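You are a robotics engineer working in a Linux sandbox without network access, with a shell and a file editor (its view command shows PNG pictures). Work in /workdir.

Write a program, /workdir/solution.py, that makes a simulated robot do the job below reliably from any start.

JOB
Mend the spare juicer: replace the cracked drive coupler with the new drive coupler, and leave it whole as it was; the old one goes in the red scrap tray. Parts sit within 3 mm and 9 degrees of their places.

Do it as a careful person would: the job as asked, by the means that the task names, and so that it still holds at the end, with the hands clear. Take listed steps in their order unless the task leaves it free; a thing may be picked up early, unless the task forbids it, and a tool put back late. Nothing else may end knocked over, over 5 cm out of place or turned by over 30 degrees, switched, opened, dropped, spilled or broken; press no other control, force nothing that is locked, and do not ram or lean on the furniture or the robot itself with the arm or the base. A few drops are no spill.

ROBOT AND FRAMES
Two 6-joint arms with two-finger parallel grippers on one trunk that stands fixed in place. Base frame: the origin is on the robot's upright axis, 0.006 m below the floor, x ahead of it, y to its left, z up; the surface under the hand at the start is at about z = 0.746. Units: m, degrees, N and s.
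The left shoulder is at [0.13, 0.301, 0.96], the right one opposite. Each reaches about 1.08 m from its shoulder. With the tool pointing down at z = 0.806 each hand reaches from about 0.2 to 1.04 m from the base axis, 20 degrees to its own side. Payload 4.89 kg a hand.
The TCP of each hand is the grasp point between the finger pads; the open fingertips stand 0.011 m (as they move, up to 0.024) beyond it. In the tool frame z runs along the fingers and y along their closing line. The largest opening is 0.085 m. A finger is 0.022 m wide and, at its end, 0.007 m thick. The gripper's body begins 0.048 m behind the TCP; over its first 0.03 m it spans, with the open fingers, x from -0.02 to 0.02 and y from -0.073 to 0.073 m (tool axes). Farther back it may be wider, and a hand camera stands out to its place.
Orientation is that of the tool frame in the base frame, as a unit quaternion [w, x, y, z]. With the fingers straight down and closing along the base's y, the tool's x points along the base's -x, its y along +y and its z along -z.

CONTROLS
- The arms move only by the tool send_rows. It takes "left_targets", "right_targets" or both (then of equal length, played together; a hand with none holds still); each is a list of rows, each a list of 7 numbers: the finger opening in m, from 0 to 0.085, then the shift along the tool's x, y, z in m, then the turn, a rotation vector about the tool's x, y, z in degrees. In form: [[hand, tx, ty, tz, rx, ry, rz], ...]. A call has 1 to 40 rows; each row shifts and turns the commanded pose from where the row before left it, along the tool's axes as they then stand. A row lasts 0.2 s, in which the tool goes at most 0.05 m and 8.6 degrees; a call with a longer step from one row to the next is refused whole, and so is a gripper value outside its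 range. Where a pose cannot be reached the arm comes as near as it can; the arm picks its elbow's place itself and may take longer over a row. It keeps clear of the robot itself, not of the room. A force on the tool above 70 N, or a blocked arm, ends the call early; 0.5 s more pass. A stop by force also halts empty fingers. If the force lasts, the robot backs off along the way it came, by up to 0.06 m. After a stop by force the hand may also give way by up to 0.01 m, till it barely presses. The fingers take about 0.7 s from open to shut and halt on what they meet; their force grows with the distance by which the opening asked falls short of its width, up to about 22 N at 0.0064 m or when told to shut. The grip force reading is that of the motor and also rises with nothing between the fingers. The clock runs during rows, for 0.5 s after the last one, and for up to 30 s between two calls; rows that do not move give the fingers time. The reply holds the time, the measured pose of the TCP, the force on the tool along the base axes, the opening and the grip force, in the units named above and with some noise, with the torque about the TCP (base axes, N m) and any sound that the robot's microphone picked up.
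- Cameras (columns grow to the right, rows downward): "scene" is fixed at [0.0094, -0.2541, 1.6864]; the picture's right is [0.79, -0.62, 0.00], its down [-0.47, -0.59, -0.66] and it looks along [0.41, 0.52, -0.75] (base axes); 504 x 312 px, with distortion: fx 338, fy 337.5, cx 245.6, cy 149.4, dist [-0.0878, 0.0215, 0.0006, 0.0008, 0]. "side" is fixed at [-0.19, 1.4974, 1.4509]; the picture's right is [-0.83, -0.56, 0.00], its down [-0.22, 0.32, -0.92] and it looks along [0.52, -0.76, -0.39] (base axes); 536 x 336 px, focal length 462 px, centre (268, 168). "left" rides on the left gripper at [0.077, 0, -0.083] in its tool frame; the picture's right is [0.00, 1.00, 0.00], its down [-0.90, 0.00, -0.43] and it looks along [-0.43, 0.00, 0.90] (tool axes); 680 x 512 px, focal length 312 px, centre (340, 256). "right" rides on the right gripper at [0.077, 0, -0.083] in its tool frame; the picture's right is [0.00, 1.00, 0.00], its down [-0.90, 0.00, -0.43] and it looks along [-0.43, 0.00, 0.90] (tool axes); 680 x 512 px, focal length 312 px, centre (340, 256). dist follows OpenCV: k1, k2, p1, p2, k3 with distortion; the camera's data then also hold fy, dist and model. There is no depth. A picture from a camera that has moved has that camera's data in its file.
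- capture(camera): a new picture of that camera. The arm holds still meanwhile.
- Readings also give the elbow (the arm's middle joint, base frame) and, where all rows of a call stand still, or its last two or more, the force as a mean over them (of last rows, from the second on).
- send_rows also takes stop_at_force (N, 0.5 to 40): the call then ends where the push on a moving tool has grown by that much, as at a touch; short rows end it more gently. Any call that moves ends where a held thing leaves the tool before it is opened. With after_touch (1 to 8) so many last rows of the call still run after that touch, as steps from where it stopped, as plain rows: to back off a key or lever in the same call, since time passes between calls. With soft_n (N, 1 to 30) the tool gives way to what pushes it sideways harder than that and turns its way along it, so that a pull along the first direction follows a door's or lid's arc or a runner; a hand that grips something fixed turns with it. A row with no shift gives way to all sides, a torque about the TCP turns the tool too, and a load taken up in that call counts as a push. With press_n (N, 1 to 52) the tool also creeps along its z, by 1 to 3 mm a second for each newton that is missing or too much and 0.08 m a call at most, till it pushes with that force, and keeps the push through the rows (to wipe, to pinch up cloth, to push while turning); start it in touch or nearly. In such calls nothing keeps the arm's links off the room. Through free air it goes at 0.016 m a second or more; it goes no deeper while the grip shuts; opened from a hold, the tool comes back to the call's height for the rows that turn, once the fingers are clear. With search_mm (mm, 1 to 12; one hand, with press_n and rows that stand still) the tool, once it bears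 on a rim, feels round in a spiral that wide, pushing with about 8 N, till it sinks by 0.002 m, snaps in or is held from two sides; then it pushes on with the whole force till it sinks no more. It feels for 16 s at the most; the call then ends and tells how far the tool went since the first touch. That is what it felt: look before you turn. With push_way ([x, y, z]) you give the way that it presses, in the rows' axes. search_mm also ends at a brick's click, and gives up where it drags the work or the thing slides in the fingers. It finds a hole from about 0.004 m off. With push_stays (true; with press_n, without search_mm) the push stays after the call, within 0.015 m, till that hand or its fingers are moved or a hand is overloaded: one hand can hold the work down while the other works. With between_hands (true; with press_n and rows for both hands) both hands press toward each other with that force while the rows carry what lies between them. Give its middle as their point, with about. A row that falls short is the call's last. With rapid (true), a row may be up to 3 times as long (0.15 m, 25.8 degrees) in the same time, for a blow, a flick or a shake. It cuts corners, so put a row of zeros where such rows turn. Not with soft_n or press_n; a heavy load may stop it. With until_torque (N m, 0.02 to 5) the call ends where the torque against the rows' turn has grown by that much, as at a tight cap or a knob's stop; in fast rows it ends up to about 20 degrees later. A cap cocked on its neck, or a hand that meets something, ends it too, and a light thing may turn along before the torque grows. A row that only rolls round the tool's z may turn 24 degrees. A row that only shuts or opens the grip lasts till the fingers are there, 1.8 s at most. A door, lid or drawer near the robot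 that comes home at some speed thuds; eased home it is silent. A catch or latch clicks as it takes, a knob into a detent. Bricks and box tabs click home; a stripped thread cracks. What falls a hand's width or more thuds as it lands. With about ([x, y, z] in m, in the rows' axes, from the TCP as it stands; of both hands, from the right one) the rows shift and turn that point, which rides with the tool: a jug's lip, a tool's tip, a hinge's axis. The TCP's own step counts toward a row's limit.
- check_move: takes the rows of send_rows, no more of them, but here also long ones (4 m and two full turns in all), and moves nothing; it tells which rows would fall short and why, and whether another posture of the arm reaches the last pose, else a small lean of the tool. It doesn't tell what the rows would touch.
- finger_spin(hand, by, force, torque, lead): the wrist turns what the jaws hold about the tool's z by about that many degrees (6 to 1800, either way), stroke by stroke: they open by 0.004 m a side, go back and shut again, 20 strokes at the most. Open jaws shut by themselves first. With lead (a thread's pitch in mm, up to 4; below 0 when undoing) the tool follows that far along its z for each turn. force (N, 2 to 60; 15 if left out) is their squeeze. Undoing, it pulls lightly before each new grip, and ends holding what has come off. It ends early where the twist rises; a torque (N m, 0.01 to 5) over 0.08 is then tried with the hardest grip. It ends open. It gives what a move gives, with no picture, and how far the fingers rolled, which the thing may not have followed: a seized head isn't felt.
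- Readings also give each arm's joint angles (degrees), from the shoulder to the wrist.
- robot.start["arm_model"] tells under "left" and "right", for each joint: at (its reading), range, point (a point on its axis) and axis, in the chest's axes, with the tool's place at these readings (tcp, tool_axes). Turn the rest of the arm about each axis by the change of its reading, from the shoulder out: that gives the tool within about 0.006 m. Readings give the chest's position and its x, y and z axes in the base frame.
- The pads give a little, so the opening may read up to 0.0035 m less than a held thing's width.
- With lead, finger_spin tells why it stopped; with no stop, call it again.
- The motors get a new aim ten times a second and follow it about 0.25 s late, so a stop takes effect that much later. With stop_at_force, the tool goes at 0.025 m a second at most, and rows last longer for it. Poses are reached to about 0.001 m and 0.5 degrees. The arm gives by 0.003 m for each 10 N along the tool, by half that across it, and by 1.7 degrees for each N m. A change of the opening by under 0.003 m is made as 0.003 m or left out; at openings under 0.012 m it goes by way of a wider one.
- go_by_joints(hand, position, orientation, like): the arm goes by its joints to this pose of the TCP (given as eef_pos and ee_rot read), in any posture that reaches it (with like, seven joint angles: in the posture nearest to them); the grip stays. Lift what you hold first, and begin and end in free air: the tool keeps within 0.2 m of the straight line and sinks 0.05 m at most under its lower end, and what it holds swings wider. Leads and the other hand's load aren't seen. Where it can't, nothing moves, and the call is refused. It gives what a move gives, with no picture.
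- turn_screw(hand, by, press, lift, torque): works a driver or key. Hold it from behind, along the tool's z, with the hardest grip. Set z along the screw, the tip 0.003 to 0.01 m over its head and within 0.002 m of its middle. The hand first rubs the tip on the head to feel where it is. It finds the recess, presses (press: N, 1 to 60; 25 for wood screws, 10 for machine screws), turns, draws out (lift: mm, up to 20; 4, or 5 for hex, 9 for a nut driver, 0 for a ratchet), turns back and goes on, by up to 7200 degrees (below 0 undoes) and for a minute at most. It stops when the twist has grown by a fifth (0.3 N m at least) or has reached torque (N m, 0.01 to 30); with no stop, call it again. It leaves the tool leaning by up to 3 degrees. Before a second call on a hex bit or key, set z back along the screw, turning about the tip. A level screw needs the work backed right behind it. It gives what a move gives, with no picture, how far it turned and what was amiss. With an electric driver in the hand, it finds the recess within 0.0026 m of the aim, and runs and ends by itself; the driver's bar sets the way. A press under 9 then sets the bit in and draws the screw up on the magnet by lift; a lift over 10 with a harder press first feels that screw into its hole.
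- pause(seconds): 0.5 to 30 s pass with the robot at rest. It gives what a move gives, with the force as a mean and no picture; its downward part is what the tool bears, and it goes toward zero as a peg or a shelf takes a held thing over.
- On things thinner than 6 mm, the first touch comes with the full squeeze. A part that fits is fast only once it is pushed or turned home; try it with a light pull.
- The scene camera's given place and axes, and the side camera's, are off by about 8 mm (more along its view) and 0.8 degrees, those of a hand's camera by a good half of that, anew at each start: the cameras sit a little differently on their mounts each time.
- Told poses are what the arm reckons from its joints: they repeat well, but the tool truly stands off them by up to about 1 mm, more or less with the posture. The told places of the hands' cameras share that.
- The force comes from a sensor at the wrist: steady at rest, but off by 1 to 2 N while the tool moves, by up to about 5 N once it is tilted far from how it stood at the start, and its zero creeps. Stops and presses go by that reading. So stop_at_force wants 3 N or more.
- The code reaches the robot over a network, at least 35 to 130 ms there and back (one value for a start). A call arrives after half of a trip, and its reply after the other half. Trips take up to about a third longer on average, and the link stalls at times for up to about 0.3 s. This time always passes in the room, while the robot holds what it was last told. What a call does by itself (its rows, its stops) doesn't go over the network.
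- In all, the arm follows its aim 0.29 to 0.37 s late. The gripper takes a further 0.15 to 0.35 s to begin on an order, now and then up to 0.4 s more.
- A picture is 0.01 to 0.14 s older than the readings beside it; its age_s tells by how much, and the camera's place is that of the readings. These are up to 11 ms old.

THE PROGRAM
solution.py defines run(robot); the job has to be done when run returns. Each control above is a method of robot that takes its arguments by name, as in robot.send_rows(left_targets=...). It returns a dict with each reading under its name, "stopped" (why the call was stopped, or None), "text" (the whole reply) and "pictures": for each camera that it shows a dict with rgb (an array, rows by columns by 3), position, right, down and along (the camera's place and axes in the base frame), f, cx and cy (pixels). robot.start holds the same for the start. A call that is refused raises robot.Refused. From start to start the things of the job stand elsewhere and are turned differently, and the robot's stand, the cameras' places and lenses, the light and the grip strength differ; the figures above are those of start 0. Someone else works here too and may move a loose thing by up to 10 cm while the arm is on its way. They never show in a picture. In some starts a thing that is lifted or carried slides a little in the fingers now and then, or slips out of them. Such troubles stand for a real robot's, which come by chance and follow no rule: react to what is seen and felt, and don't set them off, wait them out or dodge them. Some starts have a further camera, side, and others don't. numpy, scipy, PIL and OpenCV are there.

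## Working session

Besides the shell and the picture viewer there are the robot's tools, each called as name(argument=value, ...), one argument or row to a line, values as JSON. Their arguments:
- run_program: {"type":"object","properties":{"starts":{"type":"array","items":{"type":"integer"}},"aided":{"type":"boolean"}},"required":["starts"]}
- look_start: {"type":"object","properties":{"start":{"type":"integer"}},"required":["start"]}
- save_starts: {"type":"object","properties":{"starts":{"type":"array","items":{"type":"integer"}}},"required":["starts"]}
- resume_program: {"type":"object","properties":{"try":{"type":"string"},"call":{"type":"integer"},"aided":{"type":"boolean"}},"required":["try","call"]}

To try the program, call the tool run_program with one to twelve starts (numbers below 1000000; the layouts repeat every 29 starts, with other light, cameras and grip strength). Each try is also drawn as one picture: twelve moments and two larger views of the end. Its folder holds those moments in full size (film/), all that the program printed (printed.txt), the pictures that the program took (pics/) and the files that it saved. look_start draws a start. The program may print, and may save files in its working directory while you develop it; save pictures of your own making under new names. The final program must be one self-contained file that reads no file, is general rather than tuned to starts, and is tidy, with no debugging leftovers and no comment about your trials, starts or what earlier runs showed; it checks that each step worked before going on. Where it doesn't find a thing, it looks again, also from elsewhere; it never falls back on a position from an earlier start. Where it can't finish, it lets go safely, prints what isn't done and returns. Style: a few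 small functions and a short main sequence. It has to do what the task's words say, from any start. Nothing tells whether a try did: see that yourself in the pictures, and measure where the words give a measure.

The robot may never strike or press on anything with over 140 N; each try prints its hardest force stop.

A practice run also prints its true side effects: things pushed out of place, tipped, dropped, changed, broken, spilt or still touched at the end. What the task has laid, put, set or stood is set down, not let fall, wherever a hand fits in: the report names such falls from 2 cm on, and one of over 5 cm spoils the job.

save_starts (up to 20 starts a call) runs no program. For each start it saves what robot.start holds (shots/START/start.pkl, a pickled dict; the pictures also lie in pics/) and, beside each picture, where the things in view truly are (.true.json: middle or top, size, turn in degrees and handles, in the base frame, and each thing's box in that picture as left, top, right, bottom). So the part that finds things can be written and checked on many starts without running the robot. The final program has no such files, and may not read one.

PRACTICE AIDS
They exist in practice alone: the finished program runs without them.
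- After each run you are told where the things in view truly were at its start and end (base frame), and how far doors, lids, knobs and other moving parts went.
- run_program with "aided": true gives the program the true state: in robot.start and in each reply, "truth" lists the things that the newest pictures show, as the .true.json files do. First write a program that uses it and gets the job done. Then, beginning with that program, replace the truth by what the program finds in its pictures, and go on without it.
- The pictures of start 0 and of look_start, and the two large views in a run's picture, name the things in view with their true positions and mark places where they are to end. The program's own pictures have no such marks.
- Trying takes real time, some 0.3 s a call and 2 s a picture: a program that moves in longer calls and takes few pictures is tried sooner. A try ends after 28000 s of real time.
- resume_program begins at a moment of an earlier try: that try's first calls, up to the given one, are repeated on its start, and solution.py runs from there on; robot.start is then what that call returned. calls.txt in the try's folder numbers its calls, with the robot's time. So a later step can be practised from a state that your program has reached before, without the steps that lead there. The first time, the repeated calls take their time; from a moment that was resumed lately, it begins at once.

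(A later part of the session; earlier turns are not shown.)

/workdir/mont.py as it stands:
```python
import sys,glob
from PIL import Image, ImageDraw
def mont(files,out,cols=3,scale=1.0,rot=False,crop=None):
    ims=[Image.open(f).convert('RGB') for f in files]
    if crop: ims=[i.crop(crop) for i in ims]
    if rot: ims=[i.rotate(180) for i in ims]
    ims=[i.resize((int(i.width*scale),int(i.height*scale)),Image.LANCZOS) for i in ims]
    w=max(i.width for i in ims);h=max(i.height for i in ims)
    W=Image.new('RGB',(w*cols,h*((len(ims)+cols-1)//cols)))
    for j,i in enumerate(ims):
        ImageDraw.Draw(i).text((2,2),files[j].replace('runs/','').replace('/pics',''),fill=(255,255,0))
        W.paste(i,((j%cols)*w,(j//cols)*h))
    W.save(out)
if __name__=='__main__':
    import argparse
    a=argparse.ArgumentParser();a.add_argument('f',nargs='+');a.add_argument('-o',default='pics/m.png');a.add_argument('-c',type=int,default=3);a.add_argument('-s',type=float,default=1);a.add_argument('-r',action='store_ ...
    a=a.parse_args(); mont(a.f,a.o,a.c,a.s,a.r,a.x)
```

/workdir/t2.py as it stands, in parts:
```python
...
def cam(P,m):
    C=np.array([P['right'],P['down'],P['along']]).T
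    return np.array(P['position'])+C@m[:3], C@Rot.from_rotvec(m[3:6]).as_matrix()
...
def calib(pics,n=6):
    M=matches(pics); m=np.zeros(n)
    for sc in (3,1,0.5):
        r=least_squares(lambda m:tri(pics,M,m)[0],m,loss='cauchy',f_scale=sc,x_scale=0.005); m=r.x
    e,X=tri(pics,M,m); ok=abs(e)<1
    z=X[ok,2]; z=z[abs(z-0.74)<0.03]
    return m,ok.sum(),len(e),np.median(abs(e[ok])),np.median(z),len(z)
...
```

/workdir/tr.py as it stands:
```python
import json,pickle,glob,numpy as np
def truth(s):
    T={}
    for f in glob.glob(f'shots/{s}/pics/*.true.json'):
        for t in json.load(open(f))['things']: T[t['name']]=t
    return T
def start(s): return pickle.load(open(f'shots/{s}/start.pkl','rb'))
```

View /workdir/pics/m.png

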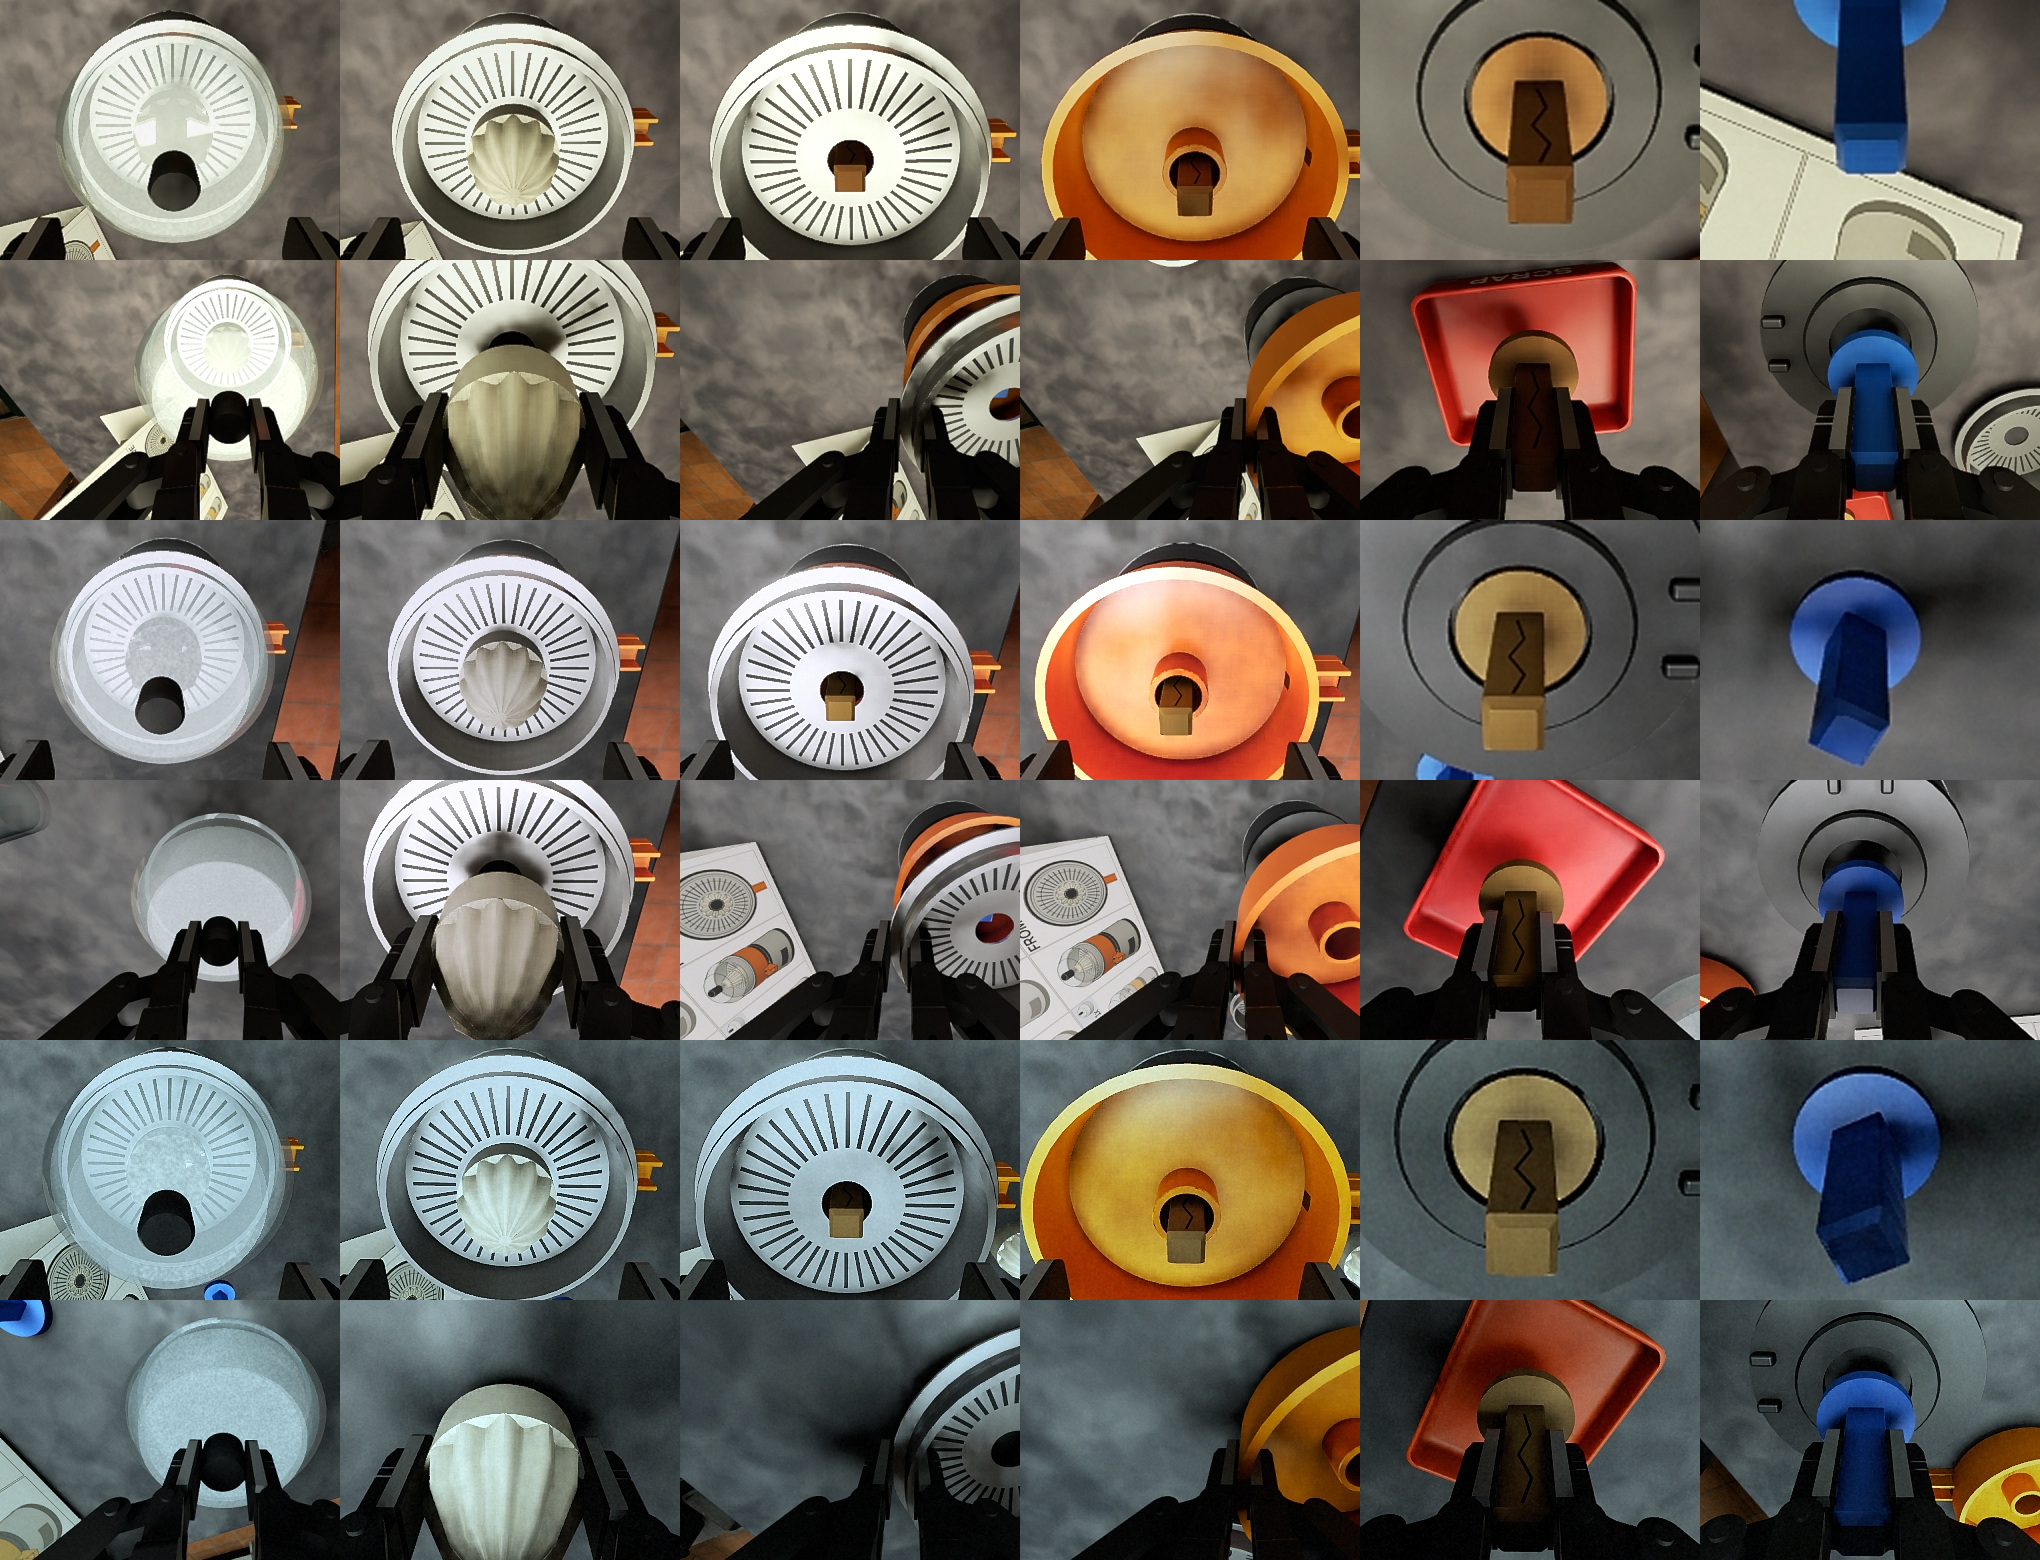

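View /workdir/pics/m2.png

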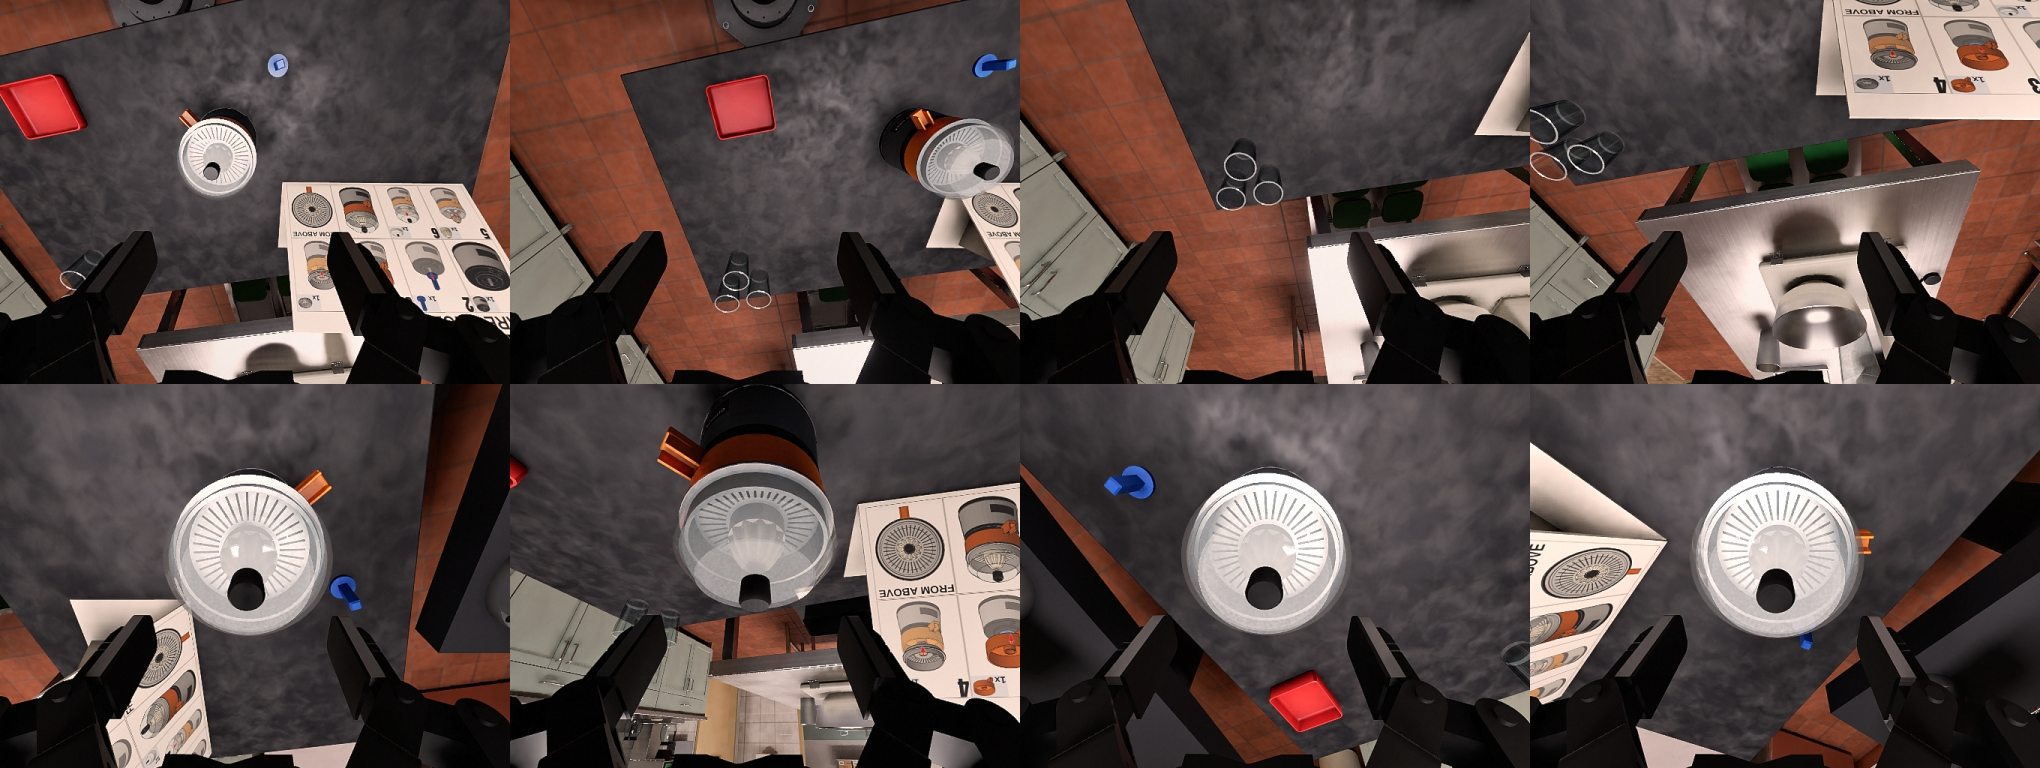

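View /workdir/start0/pics/000_scene.png

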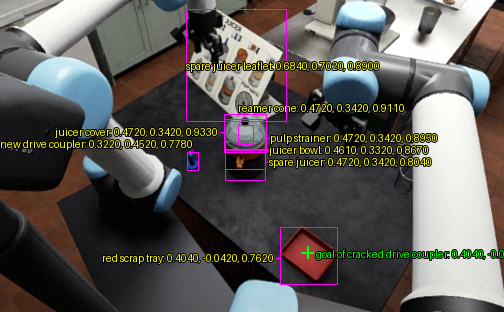

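```bash
cd /workdir && cat > t6.py <<'E'
import pickle,numpy as np,cv2,sys
from t2 import calib,cam
log=pickle.load(open('runs/009_start0/log.pkl','rb'))
m=calib([e['pic'] for e in log[:8]])[0]; print(m*1000)
from tr import *
for s in range(29):
    T=truth(s); b=T['spare juicer']; c=b['centre']
    be=np.degrees(np.arctan2(c[1]-.42,c[0]-.06)); br=np.degrees(np.arctan2(c[1]+.42,c[0]-.06))
    print(s,c[:2],'spout-(bearing+180) %.0f'%((b['yaw']-90-be)%360-180),'right %.0f'%((b['yaw']-90-br)%360-180),[round(T[k]['size'][i]/v,3) for k,i,v in (('spare juicer',1,.1404),('spare juicer',2,.1142),('juicer cover',2,.0712),('pulp strainer',2,.0336),('new drive coupler',2,.0637),('new drive coupler',0,.0412)) if k in T])
E
python3 t6.py; ls runs/00[3-6]*/pics/*left.png | wc -l; python3 mont.py $(ls runs/00[4-6]*/pics/*left.png | grep -v 000_) -c 8 -s 0.36
```

```text
[ 9.37 -0.73  2.5  -8.2  -2.15 -6.1 ]
0 [0.472, 0.342] spout-(bearing+180) 52 right -21 [0.997, 0.998, 0.997, 1.012, 1.005, 0.995]
1 [0.708, 0.138] spout-(bearing+180) 4 right -61 [1.033, 1.033, 1.025, 1.042, 1.036, 1.019]
2 [0.592, 0.161] spout-(bearing+180) 25 right -49 [1.075, 1.077, 1.067, 1.071, 1.068, 1.068]
3 [0.85, 0.193] spout-(bearing+180) 102 right 48 [1.054, 1.051, 1.053, 1.042, 1.052, 1.044]
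4 [0.818, 0.155] spout-(bearing+180) 32 right -24 [1.097, 1.095, 1.096, 1.101, 1.099, 1.092]
5 [0.717, 0.182] spout-(bearing+180) 27 right -35 [1.097, 1.095, 1.096, 1.101, 1.099, 1.092]
6 [0.552, 0.209] spout-(bearing+180) 10 right -65 [0.99, 0.989, 0.983, 0.982, 0.989, 0.995]
7 [0.823, 0.129] spout-(bearing+180) -97 right -154 [1.075, 1.077, 1.081, 1.071, 1.083, 1.068]
8 [0.397, 0.191] spout-(bearing+180) 31 right -64 [1.019, 1.025, 1.025, 1.012, 1.02, 1.019]
9 [0.843, 0.236] spout-(bearing+180) 18 right -35 [0.99, 0.989, 0.997, 0.982, 0.989, 0.995]
10 [0.874, 0.195] spout-(bearing+180) 41 right -11 [1.068, 1.068, 1.067, 1.071, 1.068, 1.068]
11 [0.813, 0.132] spout-(bearing+180) 6 right -51 [1.075, 1.077, 1.067, 1.071, 1.068, 1.068]
12 [0.61, 0.227] spout-(bearing+180) 60 right -9 [1.026, 1.025, 1.025, 1.042, 1.02, 1.019]
13 [0.503, 0.285] spout-(bearing+180) -7 right -82 [1.09, 1.086, 1.081, 1.101, 1.083, 1.092]
14 [0.641, 0.196] spout-(bearing+180) -4 right -72 [1.075, 1.077, 1.081, 1.071, 1.083, 1.068]
15 [0.538, 0.188] spout-(bearing+180) 106 right 28 [1.04, 1.033, 1.039, 1.042, 1.036, 1.044]
16 [0.724, 0.07] spout-(bearing+180) -28 right -92 [1.061, 1.06, 1.067, 1.071, 1.068, 1.068]
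17 [0.824, 0.077] spout-(bearing+180) -40 right -97 [0.99, 0.989, 0.983, 0.982, 0.989, 0.995]
18 [0.768, 0.09] spout-(bearing+180) -19 right -80 [1.033, 1.033, 1.039, 1.042, 1.036, 1.044]
19 [0.535, 0.198] spout-(bearing+180) 6 right -71 [1.097, 1.095, 1.096, 1.101, 1.099, 1.092]
20 [0.828, 0.209] spout-(bearing+180) 44 right -10 [1.097, 1.095, 1.096, 1.101, 1.099, 1.092]
21 [0.615, 0.228] spout-(bearing+180) 29 right -39 [1.047, 1.051, 1.053, 1.042, 1.052, 1.044]
22 [0.709, 0.129] spout-(bearing+180) -10 right -74 [1.068, 1.068, 1.067, 1.071, 1.068, 1.068]
23 [0.58, 0.219] spout-(bearing+180) 62 right -10 [1.075, 1.077, 1.067, 1.071, 1.068, 1.068]
24 [0.517, 0.112] spout-(bearing+180) 37 right -46 [1.068, 1.068, 1.067, 1.071, 1.068, 1.068]
25 [0.537, 0.245] spout-(bearing+180) -3 right -77 [1.047, 1.051, 1.053, 1.042, 1.052, 1.044]
26 [0.844, 0.189] spout-(bearing+180) -29 right -83 [1.054, 1.051, 1.053, 1.042, 1.052, 1.044]
27 [0.688, 0.168] spout-(bearing+180) 78 right 13 [1.026, 1.025, 1.025, 1.042, 1.02, 1.019]
28 [0.759, 0.17] spout-(bearing+180) -39 right -99 [1.068, 1.068, 1.067, 1.071, 1.068, 1.068]
36
```

View /workdir/pics/m.png

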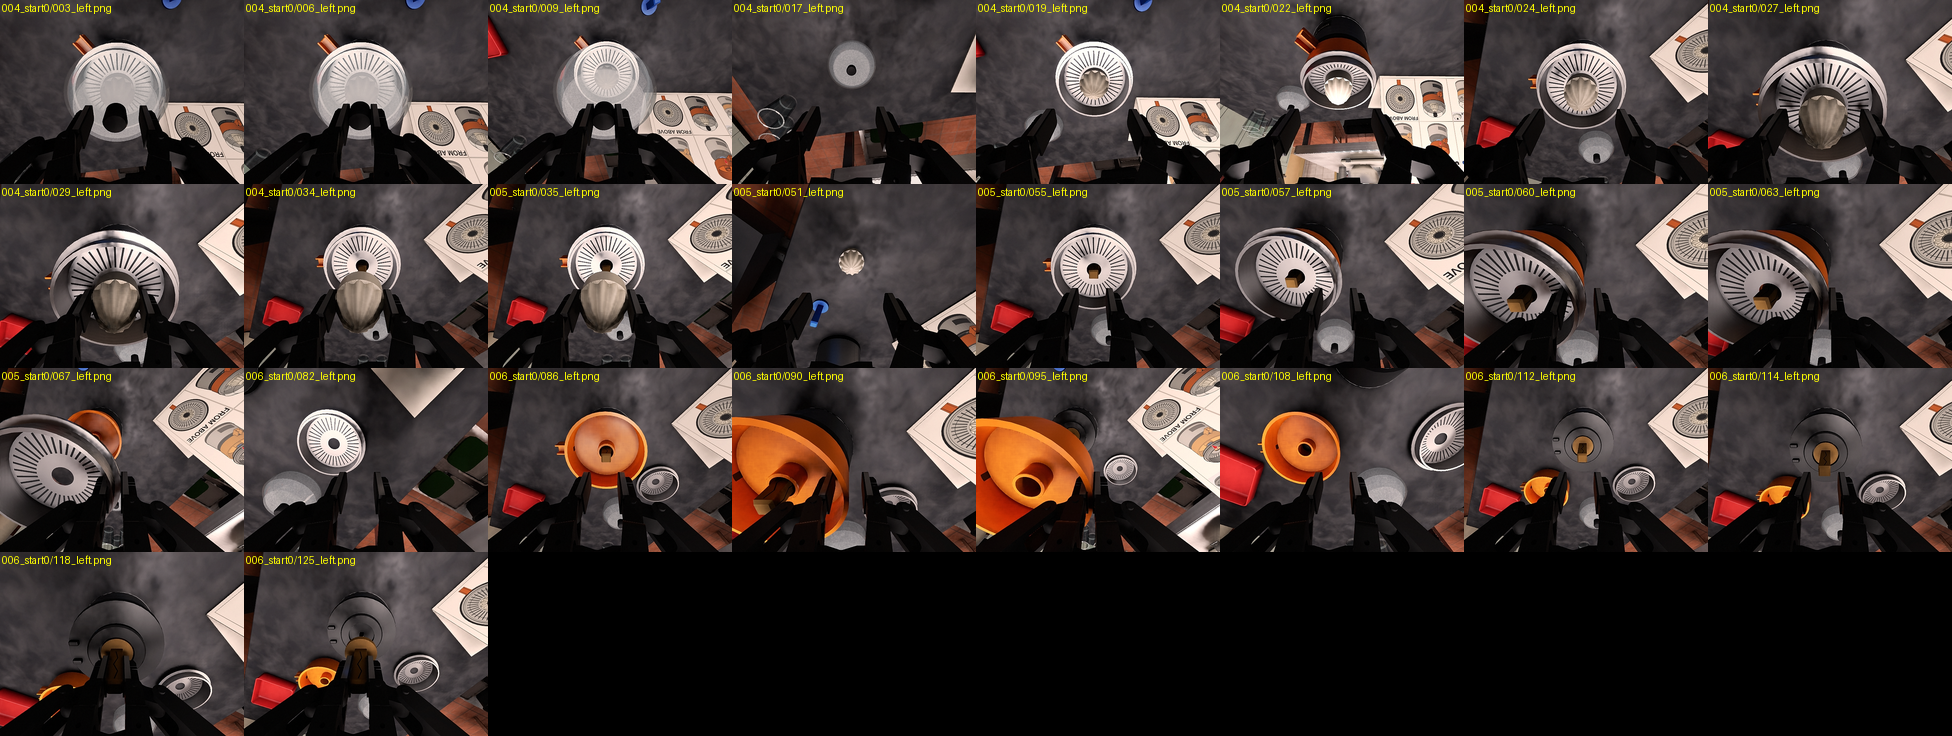

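```bash
cd /workdir && cat > t7.py <<'E'
import pickle,numpy as np,cv2,sys
def get(d,tag,part,i=0):
    log=pickle.load(open(f'runs/{d}/log.pkl','rb')); return [e for e in log if e['tag']==tag and e['part']==part][i]['pic']['rgb']
def z(im,l,t,w,g=0.7):
    im=cv2.resize(im[t:t+w,l:l+w],(500,500),interpolation=cv2.INTER_CUBIC); return (255*(im/255.)**g).astype(np.uint8)
rd=lambda f:cv2.imread('runs/'+f)[...,::-1]
a=[z(rd('004_start0/pics/022_left.png'),160,30,300),z(get('008_start16','cal',None,1),170,20,310),z(get('008_start16','look','cover',1),200,110,270),z(get('008_start16','look','cone',1),260,180,150)]
b=[z(get('008_start16','look','strainer',1),170,90,330),z(get('008_start16','look','bowl',1),160,80,390),z(rd('006_start0/pics/125_left.png'),220,100,230),z(get('009_start0','held','new',-1),200,130,260)]
cv2.imwrite('pics/m.png',np.vstack([np.hstack(a),np.hstack(b)])[...,::-1])
E
python3 t7.py
```

```text
(no output)
```

View /workdir/pics/m.png

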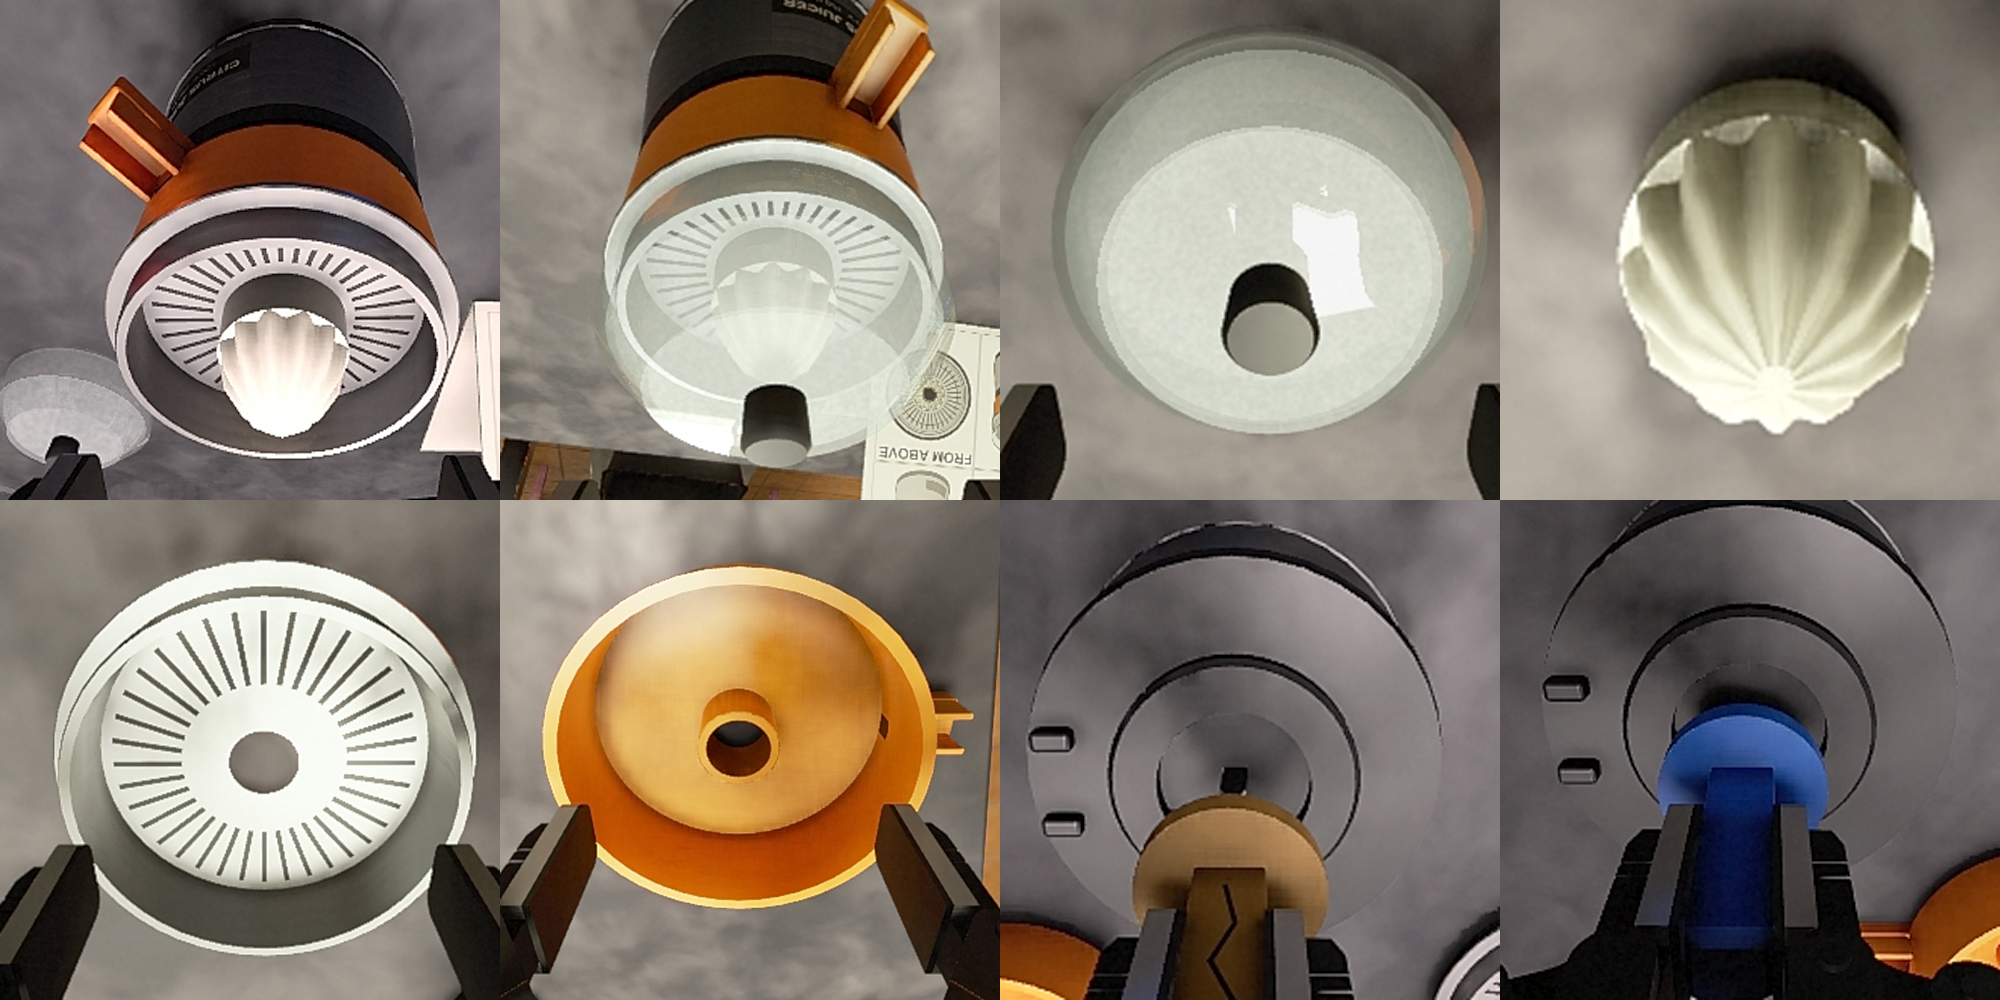

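```bash
cd /workdir && cat > t8.py <<'E'
import pickle,numpy as np,cv2,sys
from t2 import calib,cam
from scipy.optimize import minimize
from scipy import ndimage as ndi
N=dict(cover='juicer cover',cone='reamer cone',strainer='pulp strainer',bowl='juicer bowl',old='cracked drive coupler',new='new drive coupler',tray='red scrap tray',base='spare juicer')
log=pickle.load(open('runs/008_start16/log.pkl','rb'))
m=calib([e['pic'] for e in pickle.load(open('runs/007_start16/log.pkl','rb'))])[0]; print(m*1000)
s=log[0]['s']
def true(e,k):
    t=e['truth'][N[k]]; y=np.radians(t['yaw']); d=0.0145*s if k=='bowl' else 0
    return np.array(t['centre'])+[-np.sin(y)*d,np.cos(y)*d,-t['size'][2]/2]
A=np.linspace(0,2*np.pi,120,endpoint=False)
def hough(e,c,R,Z):
    P=e['pic']; o,C=cam(P,m); im=cv2.GaussianBlur(np.sqrt(P['rgb'].astype(np.float32)+10),(0,0),0.8)
    gx,gy=cv2.Sobel(im,-1,1,0)/8,cv2.Sobel(im,-1,0,1)/8
    a,b=(gx*gx-gy*gy).sum(2),2*(gx*gy).sum(2); n=np.hypot(a,b)+1e-9; w=np.sqrt(n)/(np.sqrt(n)+1.0)/n
    X=c+s*np.stack([R[...,None]*np.cos(A),R[...,None]*np.sin(A),Z[...,None]+0*A],-1).reshape(-1,len(A),3)
    q=(X-o)@C; uv=(q[...,:2]/q[...,2:]*P['f']+[P['cx']-.5,P['cy']-.5]).astype(np.float32)
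    t=np.roll(uv,1,1)-np.roll(uv,-1,1); ph=2*np.arctan2(t[...,1],t[...,0])
    v=cv2.remap(np.dstack([a*w,b*w]),uv,None,cv2.INTER_LINEAR)
    return -(v[...,0]*np.cos(ph)+v[...,1]*np.sin(ph)).mean(1).reshape(R.shape)
out=[]
for k,part in (('cover','cover'),('cone','cone'),('strainer','strainer'),('bowl','bowl'),('old','old'),('base','old')):
    z0=0.03 if k=='base' else -0.005
    R,Z=np.meshgrid(np.arange(0,0.075,0.0005),z0+np.arange(0,0.08,0.0005))
    es=[e for e in log if e['part']==part and e['tag'] in('look','gripped','left')]
    if k=='cover': es=es[2:5]
    if k=='base': es=es[:2]+log[4:7]+[e for e in log if e['part']=='new'][-4:]
    H=sum(hough(e,true(e,k),R,Z) for e in es)/len(es)
    pk=np.argwhere((H==ndi.maximum_filter(H,(15,7)))); pk=sorted(pk,key=lambda p:-H[tuple(p)])[:9]
    print(k,len(es),[(round(1000*R[tuple(p)].item(),1),round(1000*Z[tuple(p)].item(),1),round(H[tuple(p)].item(),2)) for p in pk])
    im=cv2.resize((np.clip(H/H.max(),0,1)[::-1]**1.5*255).astype(np.uint8),None,fx=3,fy=3,interpolation=cv2.INTER_CUBIC); im[:,::60]=90; im[int(480+z0*6000)%60::60]=90
    out.append(im)
cv2.imwrite('pics/m.png',np.vstack([np.hstack(out[:3]),np.hstack(out[3:])]))
E
python3 t8.py
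```

```text
[-1.15 -2.48 -0.1   0.32 -2.17  4.49]
cover 3 [(10.0, 68.0, 0.53), (0.0, 22.5, 0.49), (46.5, 47.5, 0.44), (10.5, 46.0, 0.4), (0.0, 47.5, 0.36), (62.0, 24.5, 0.36), (66.0, 24.0, 0.27), (63.5, -4.5, 0.16), (64.0, 1.5, 0.15)]
cone 7 [(25.0, -4.0, 0.33), (60.5, 23.5, 0.31), (57.5, 23.0, 0.29), (67.5, 10.5, 0.28), (25.0, 13.0, 0.26), (57.0, -5.0, 0.23), (27.5, 4.5, 0.22), (0.0, 69.5, 0.22), (23.0, 4.5, 0.2)]
strainer 7 [(12.5, 0.0, 0.64), (57.0, 0.0, 0.47), (60.0, 30.0, 0.45), (57.0, 29.5, 0.39), (67.5, 14.5, 0.34), (0.0, 64.5, 0.33), (53.5, 4.5, 0.3), (0.0, 12.0, 0.28), (0.0, 4.0, 0.26)]
bowl 7 [(12.5, 34.0, 0.59), (66.0, 51.0, 0.42), (61.5, 50.5, 0.42), (0.0, 7.0, 0.42), (64.5, 6.5, 0.39), (62.0, 9.5, 0.36), (0.0, -3.0, 0.28), (16.0, 10.5, 0.28), (0.0, 51.0, 0.27)]
old 3 [(0.0, 68.5, 0.47), (21.0, 3.5, 0.46), (38.0, 1.0, 0.32), (35.5, 3.5, 0.32), (63.0, -5.0, 0.31), (0.0, 49.5, 0.3), (8.5, 4.5, 0.24), (6.0, 60.0, 0.24), (8.0, 58.0, 0.23)]
base 9 [(0.0, 30.5, 0.45), (0.0, 78.0, 0.36), (21.0, 97.5, 0.31), (0.0, 50.5, 0.27), (38.0, 95.0, 0.25), (36.0, 99.5, 0.25), (62.5, 90.5, 0.22), (0.0, 61.5, 0.15), (69.0, 30.0, 0.14)]
```

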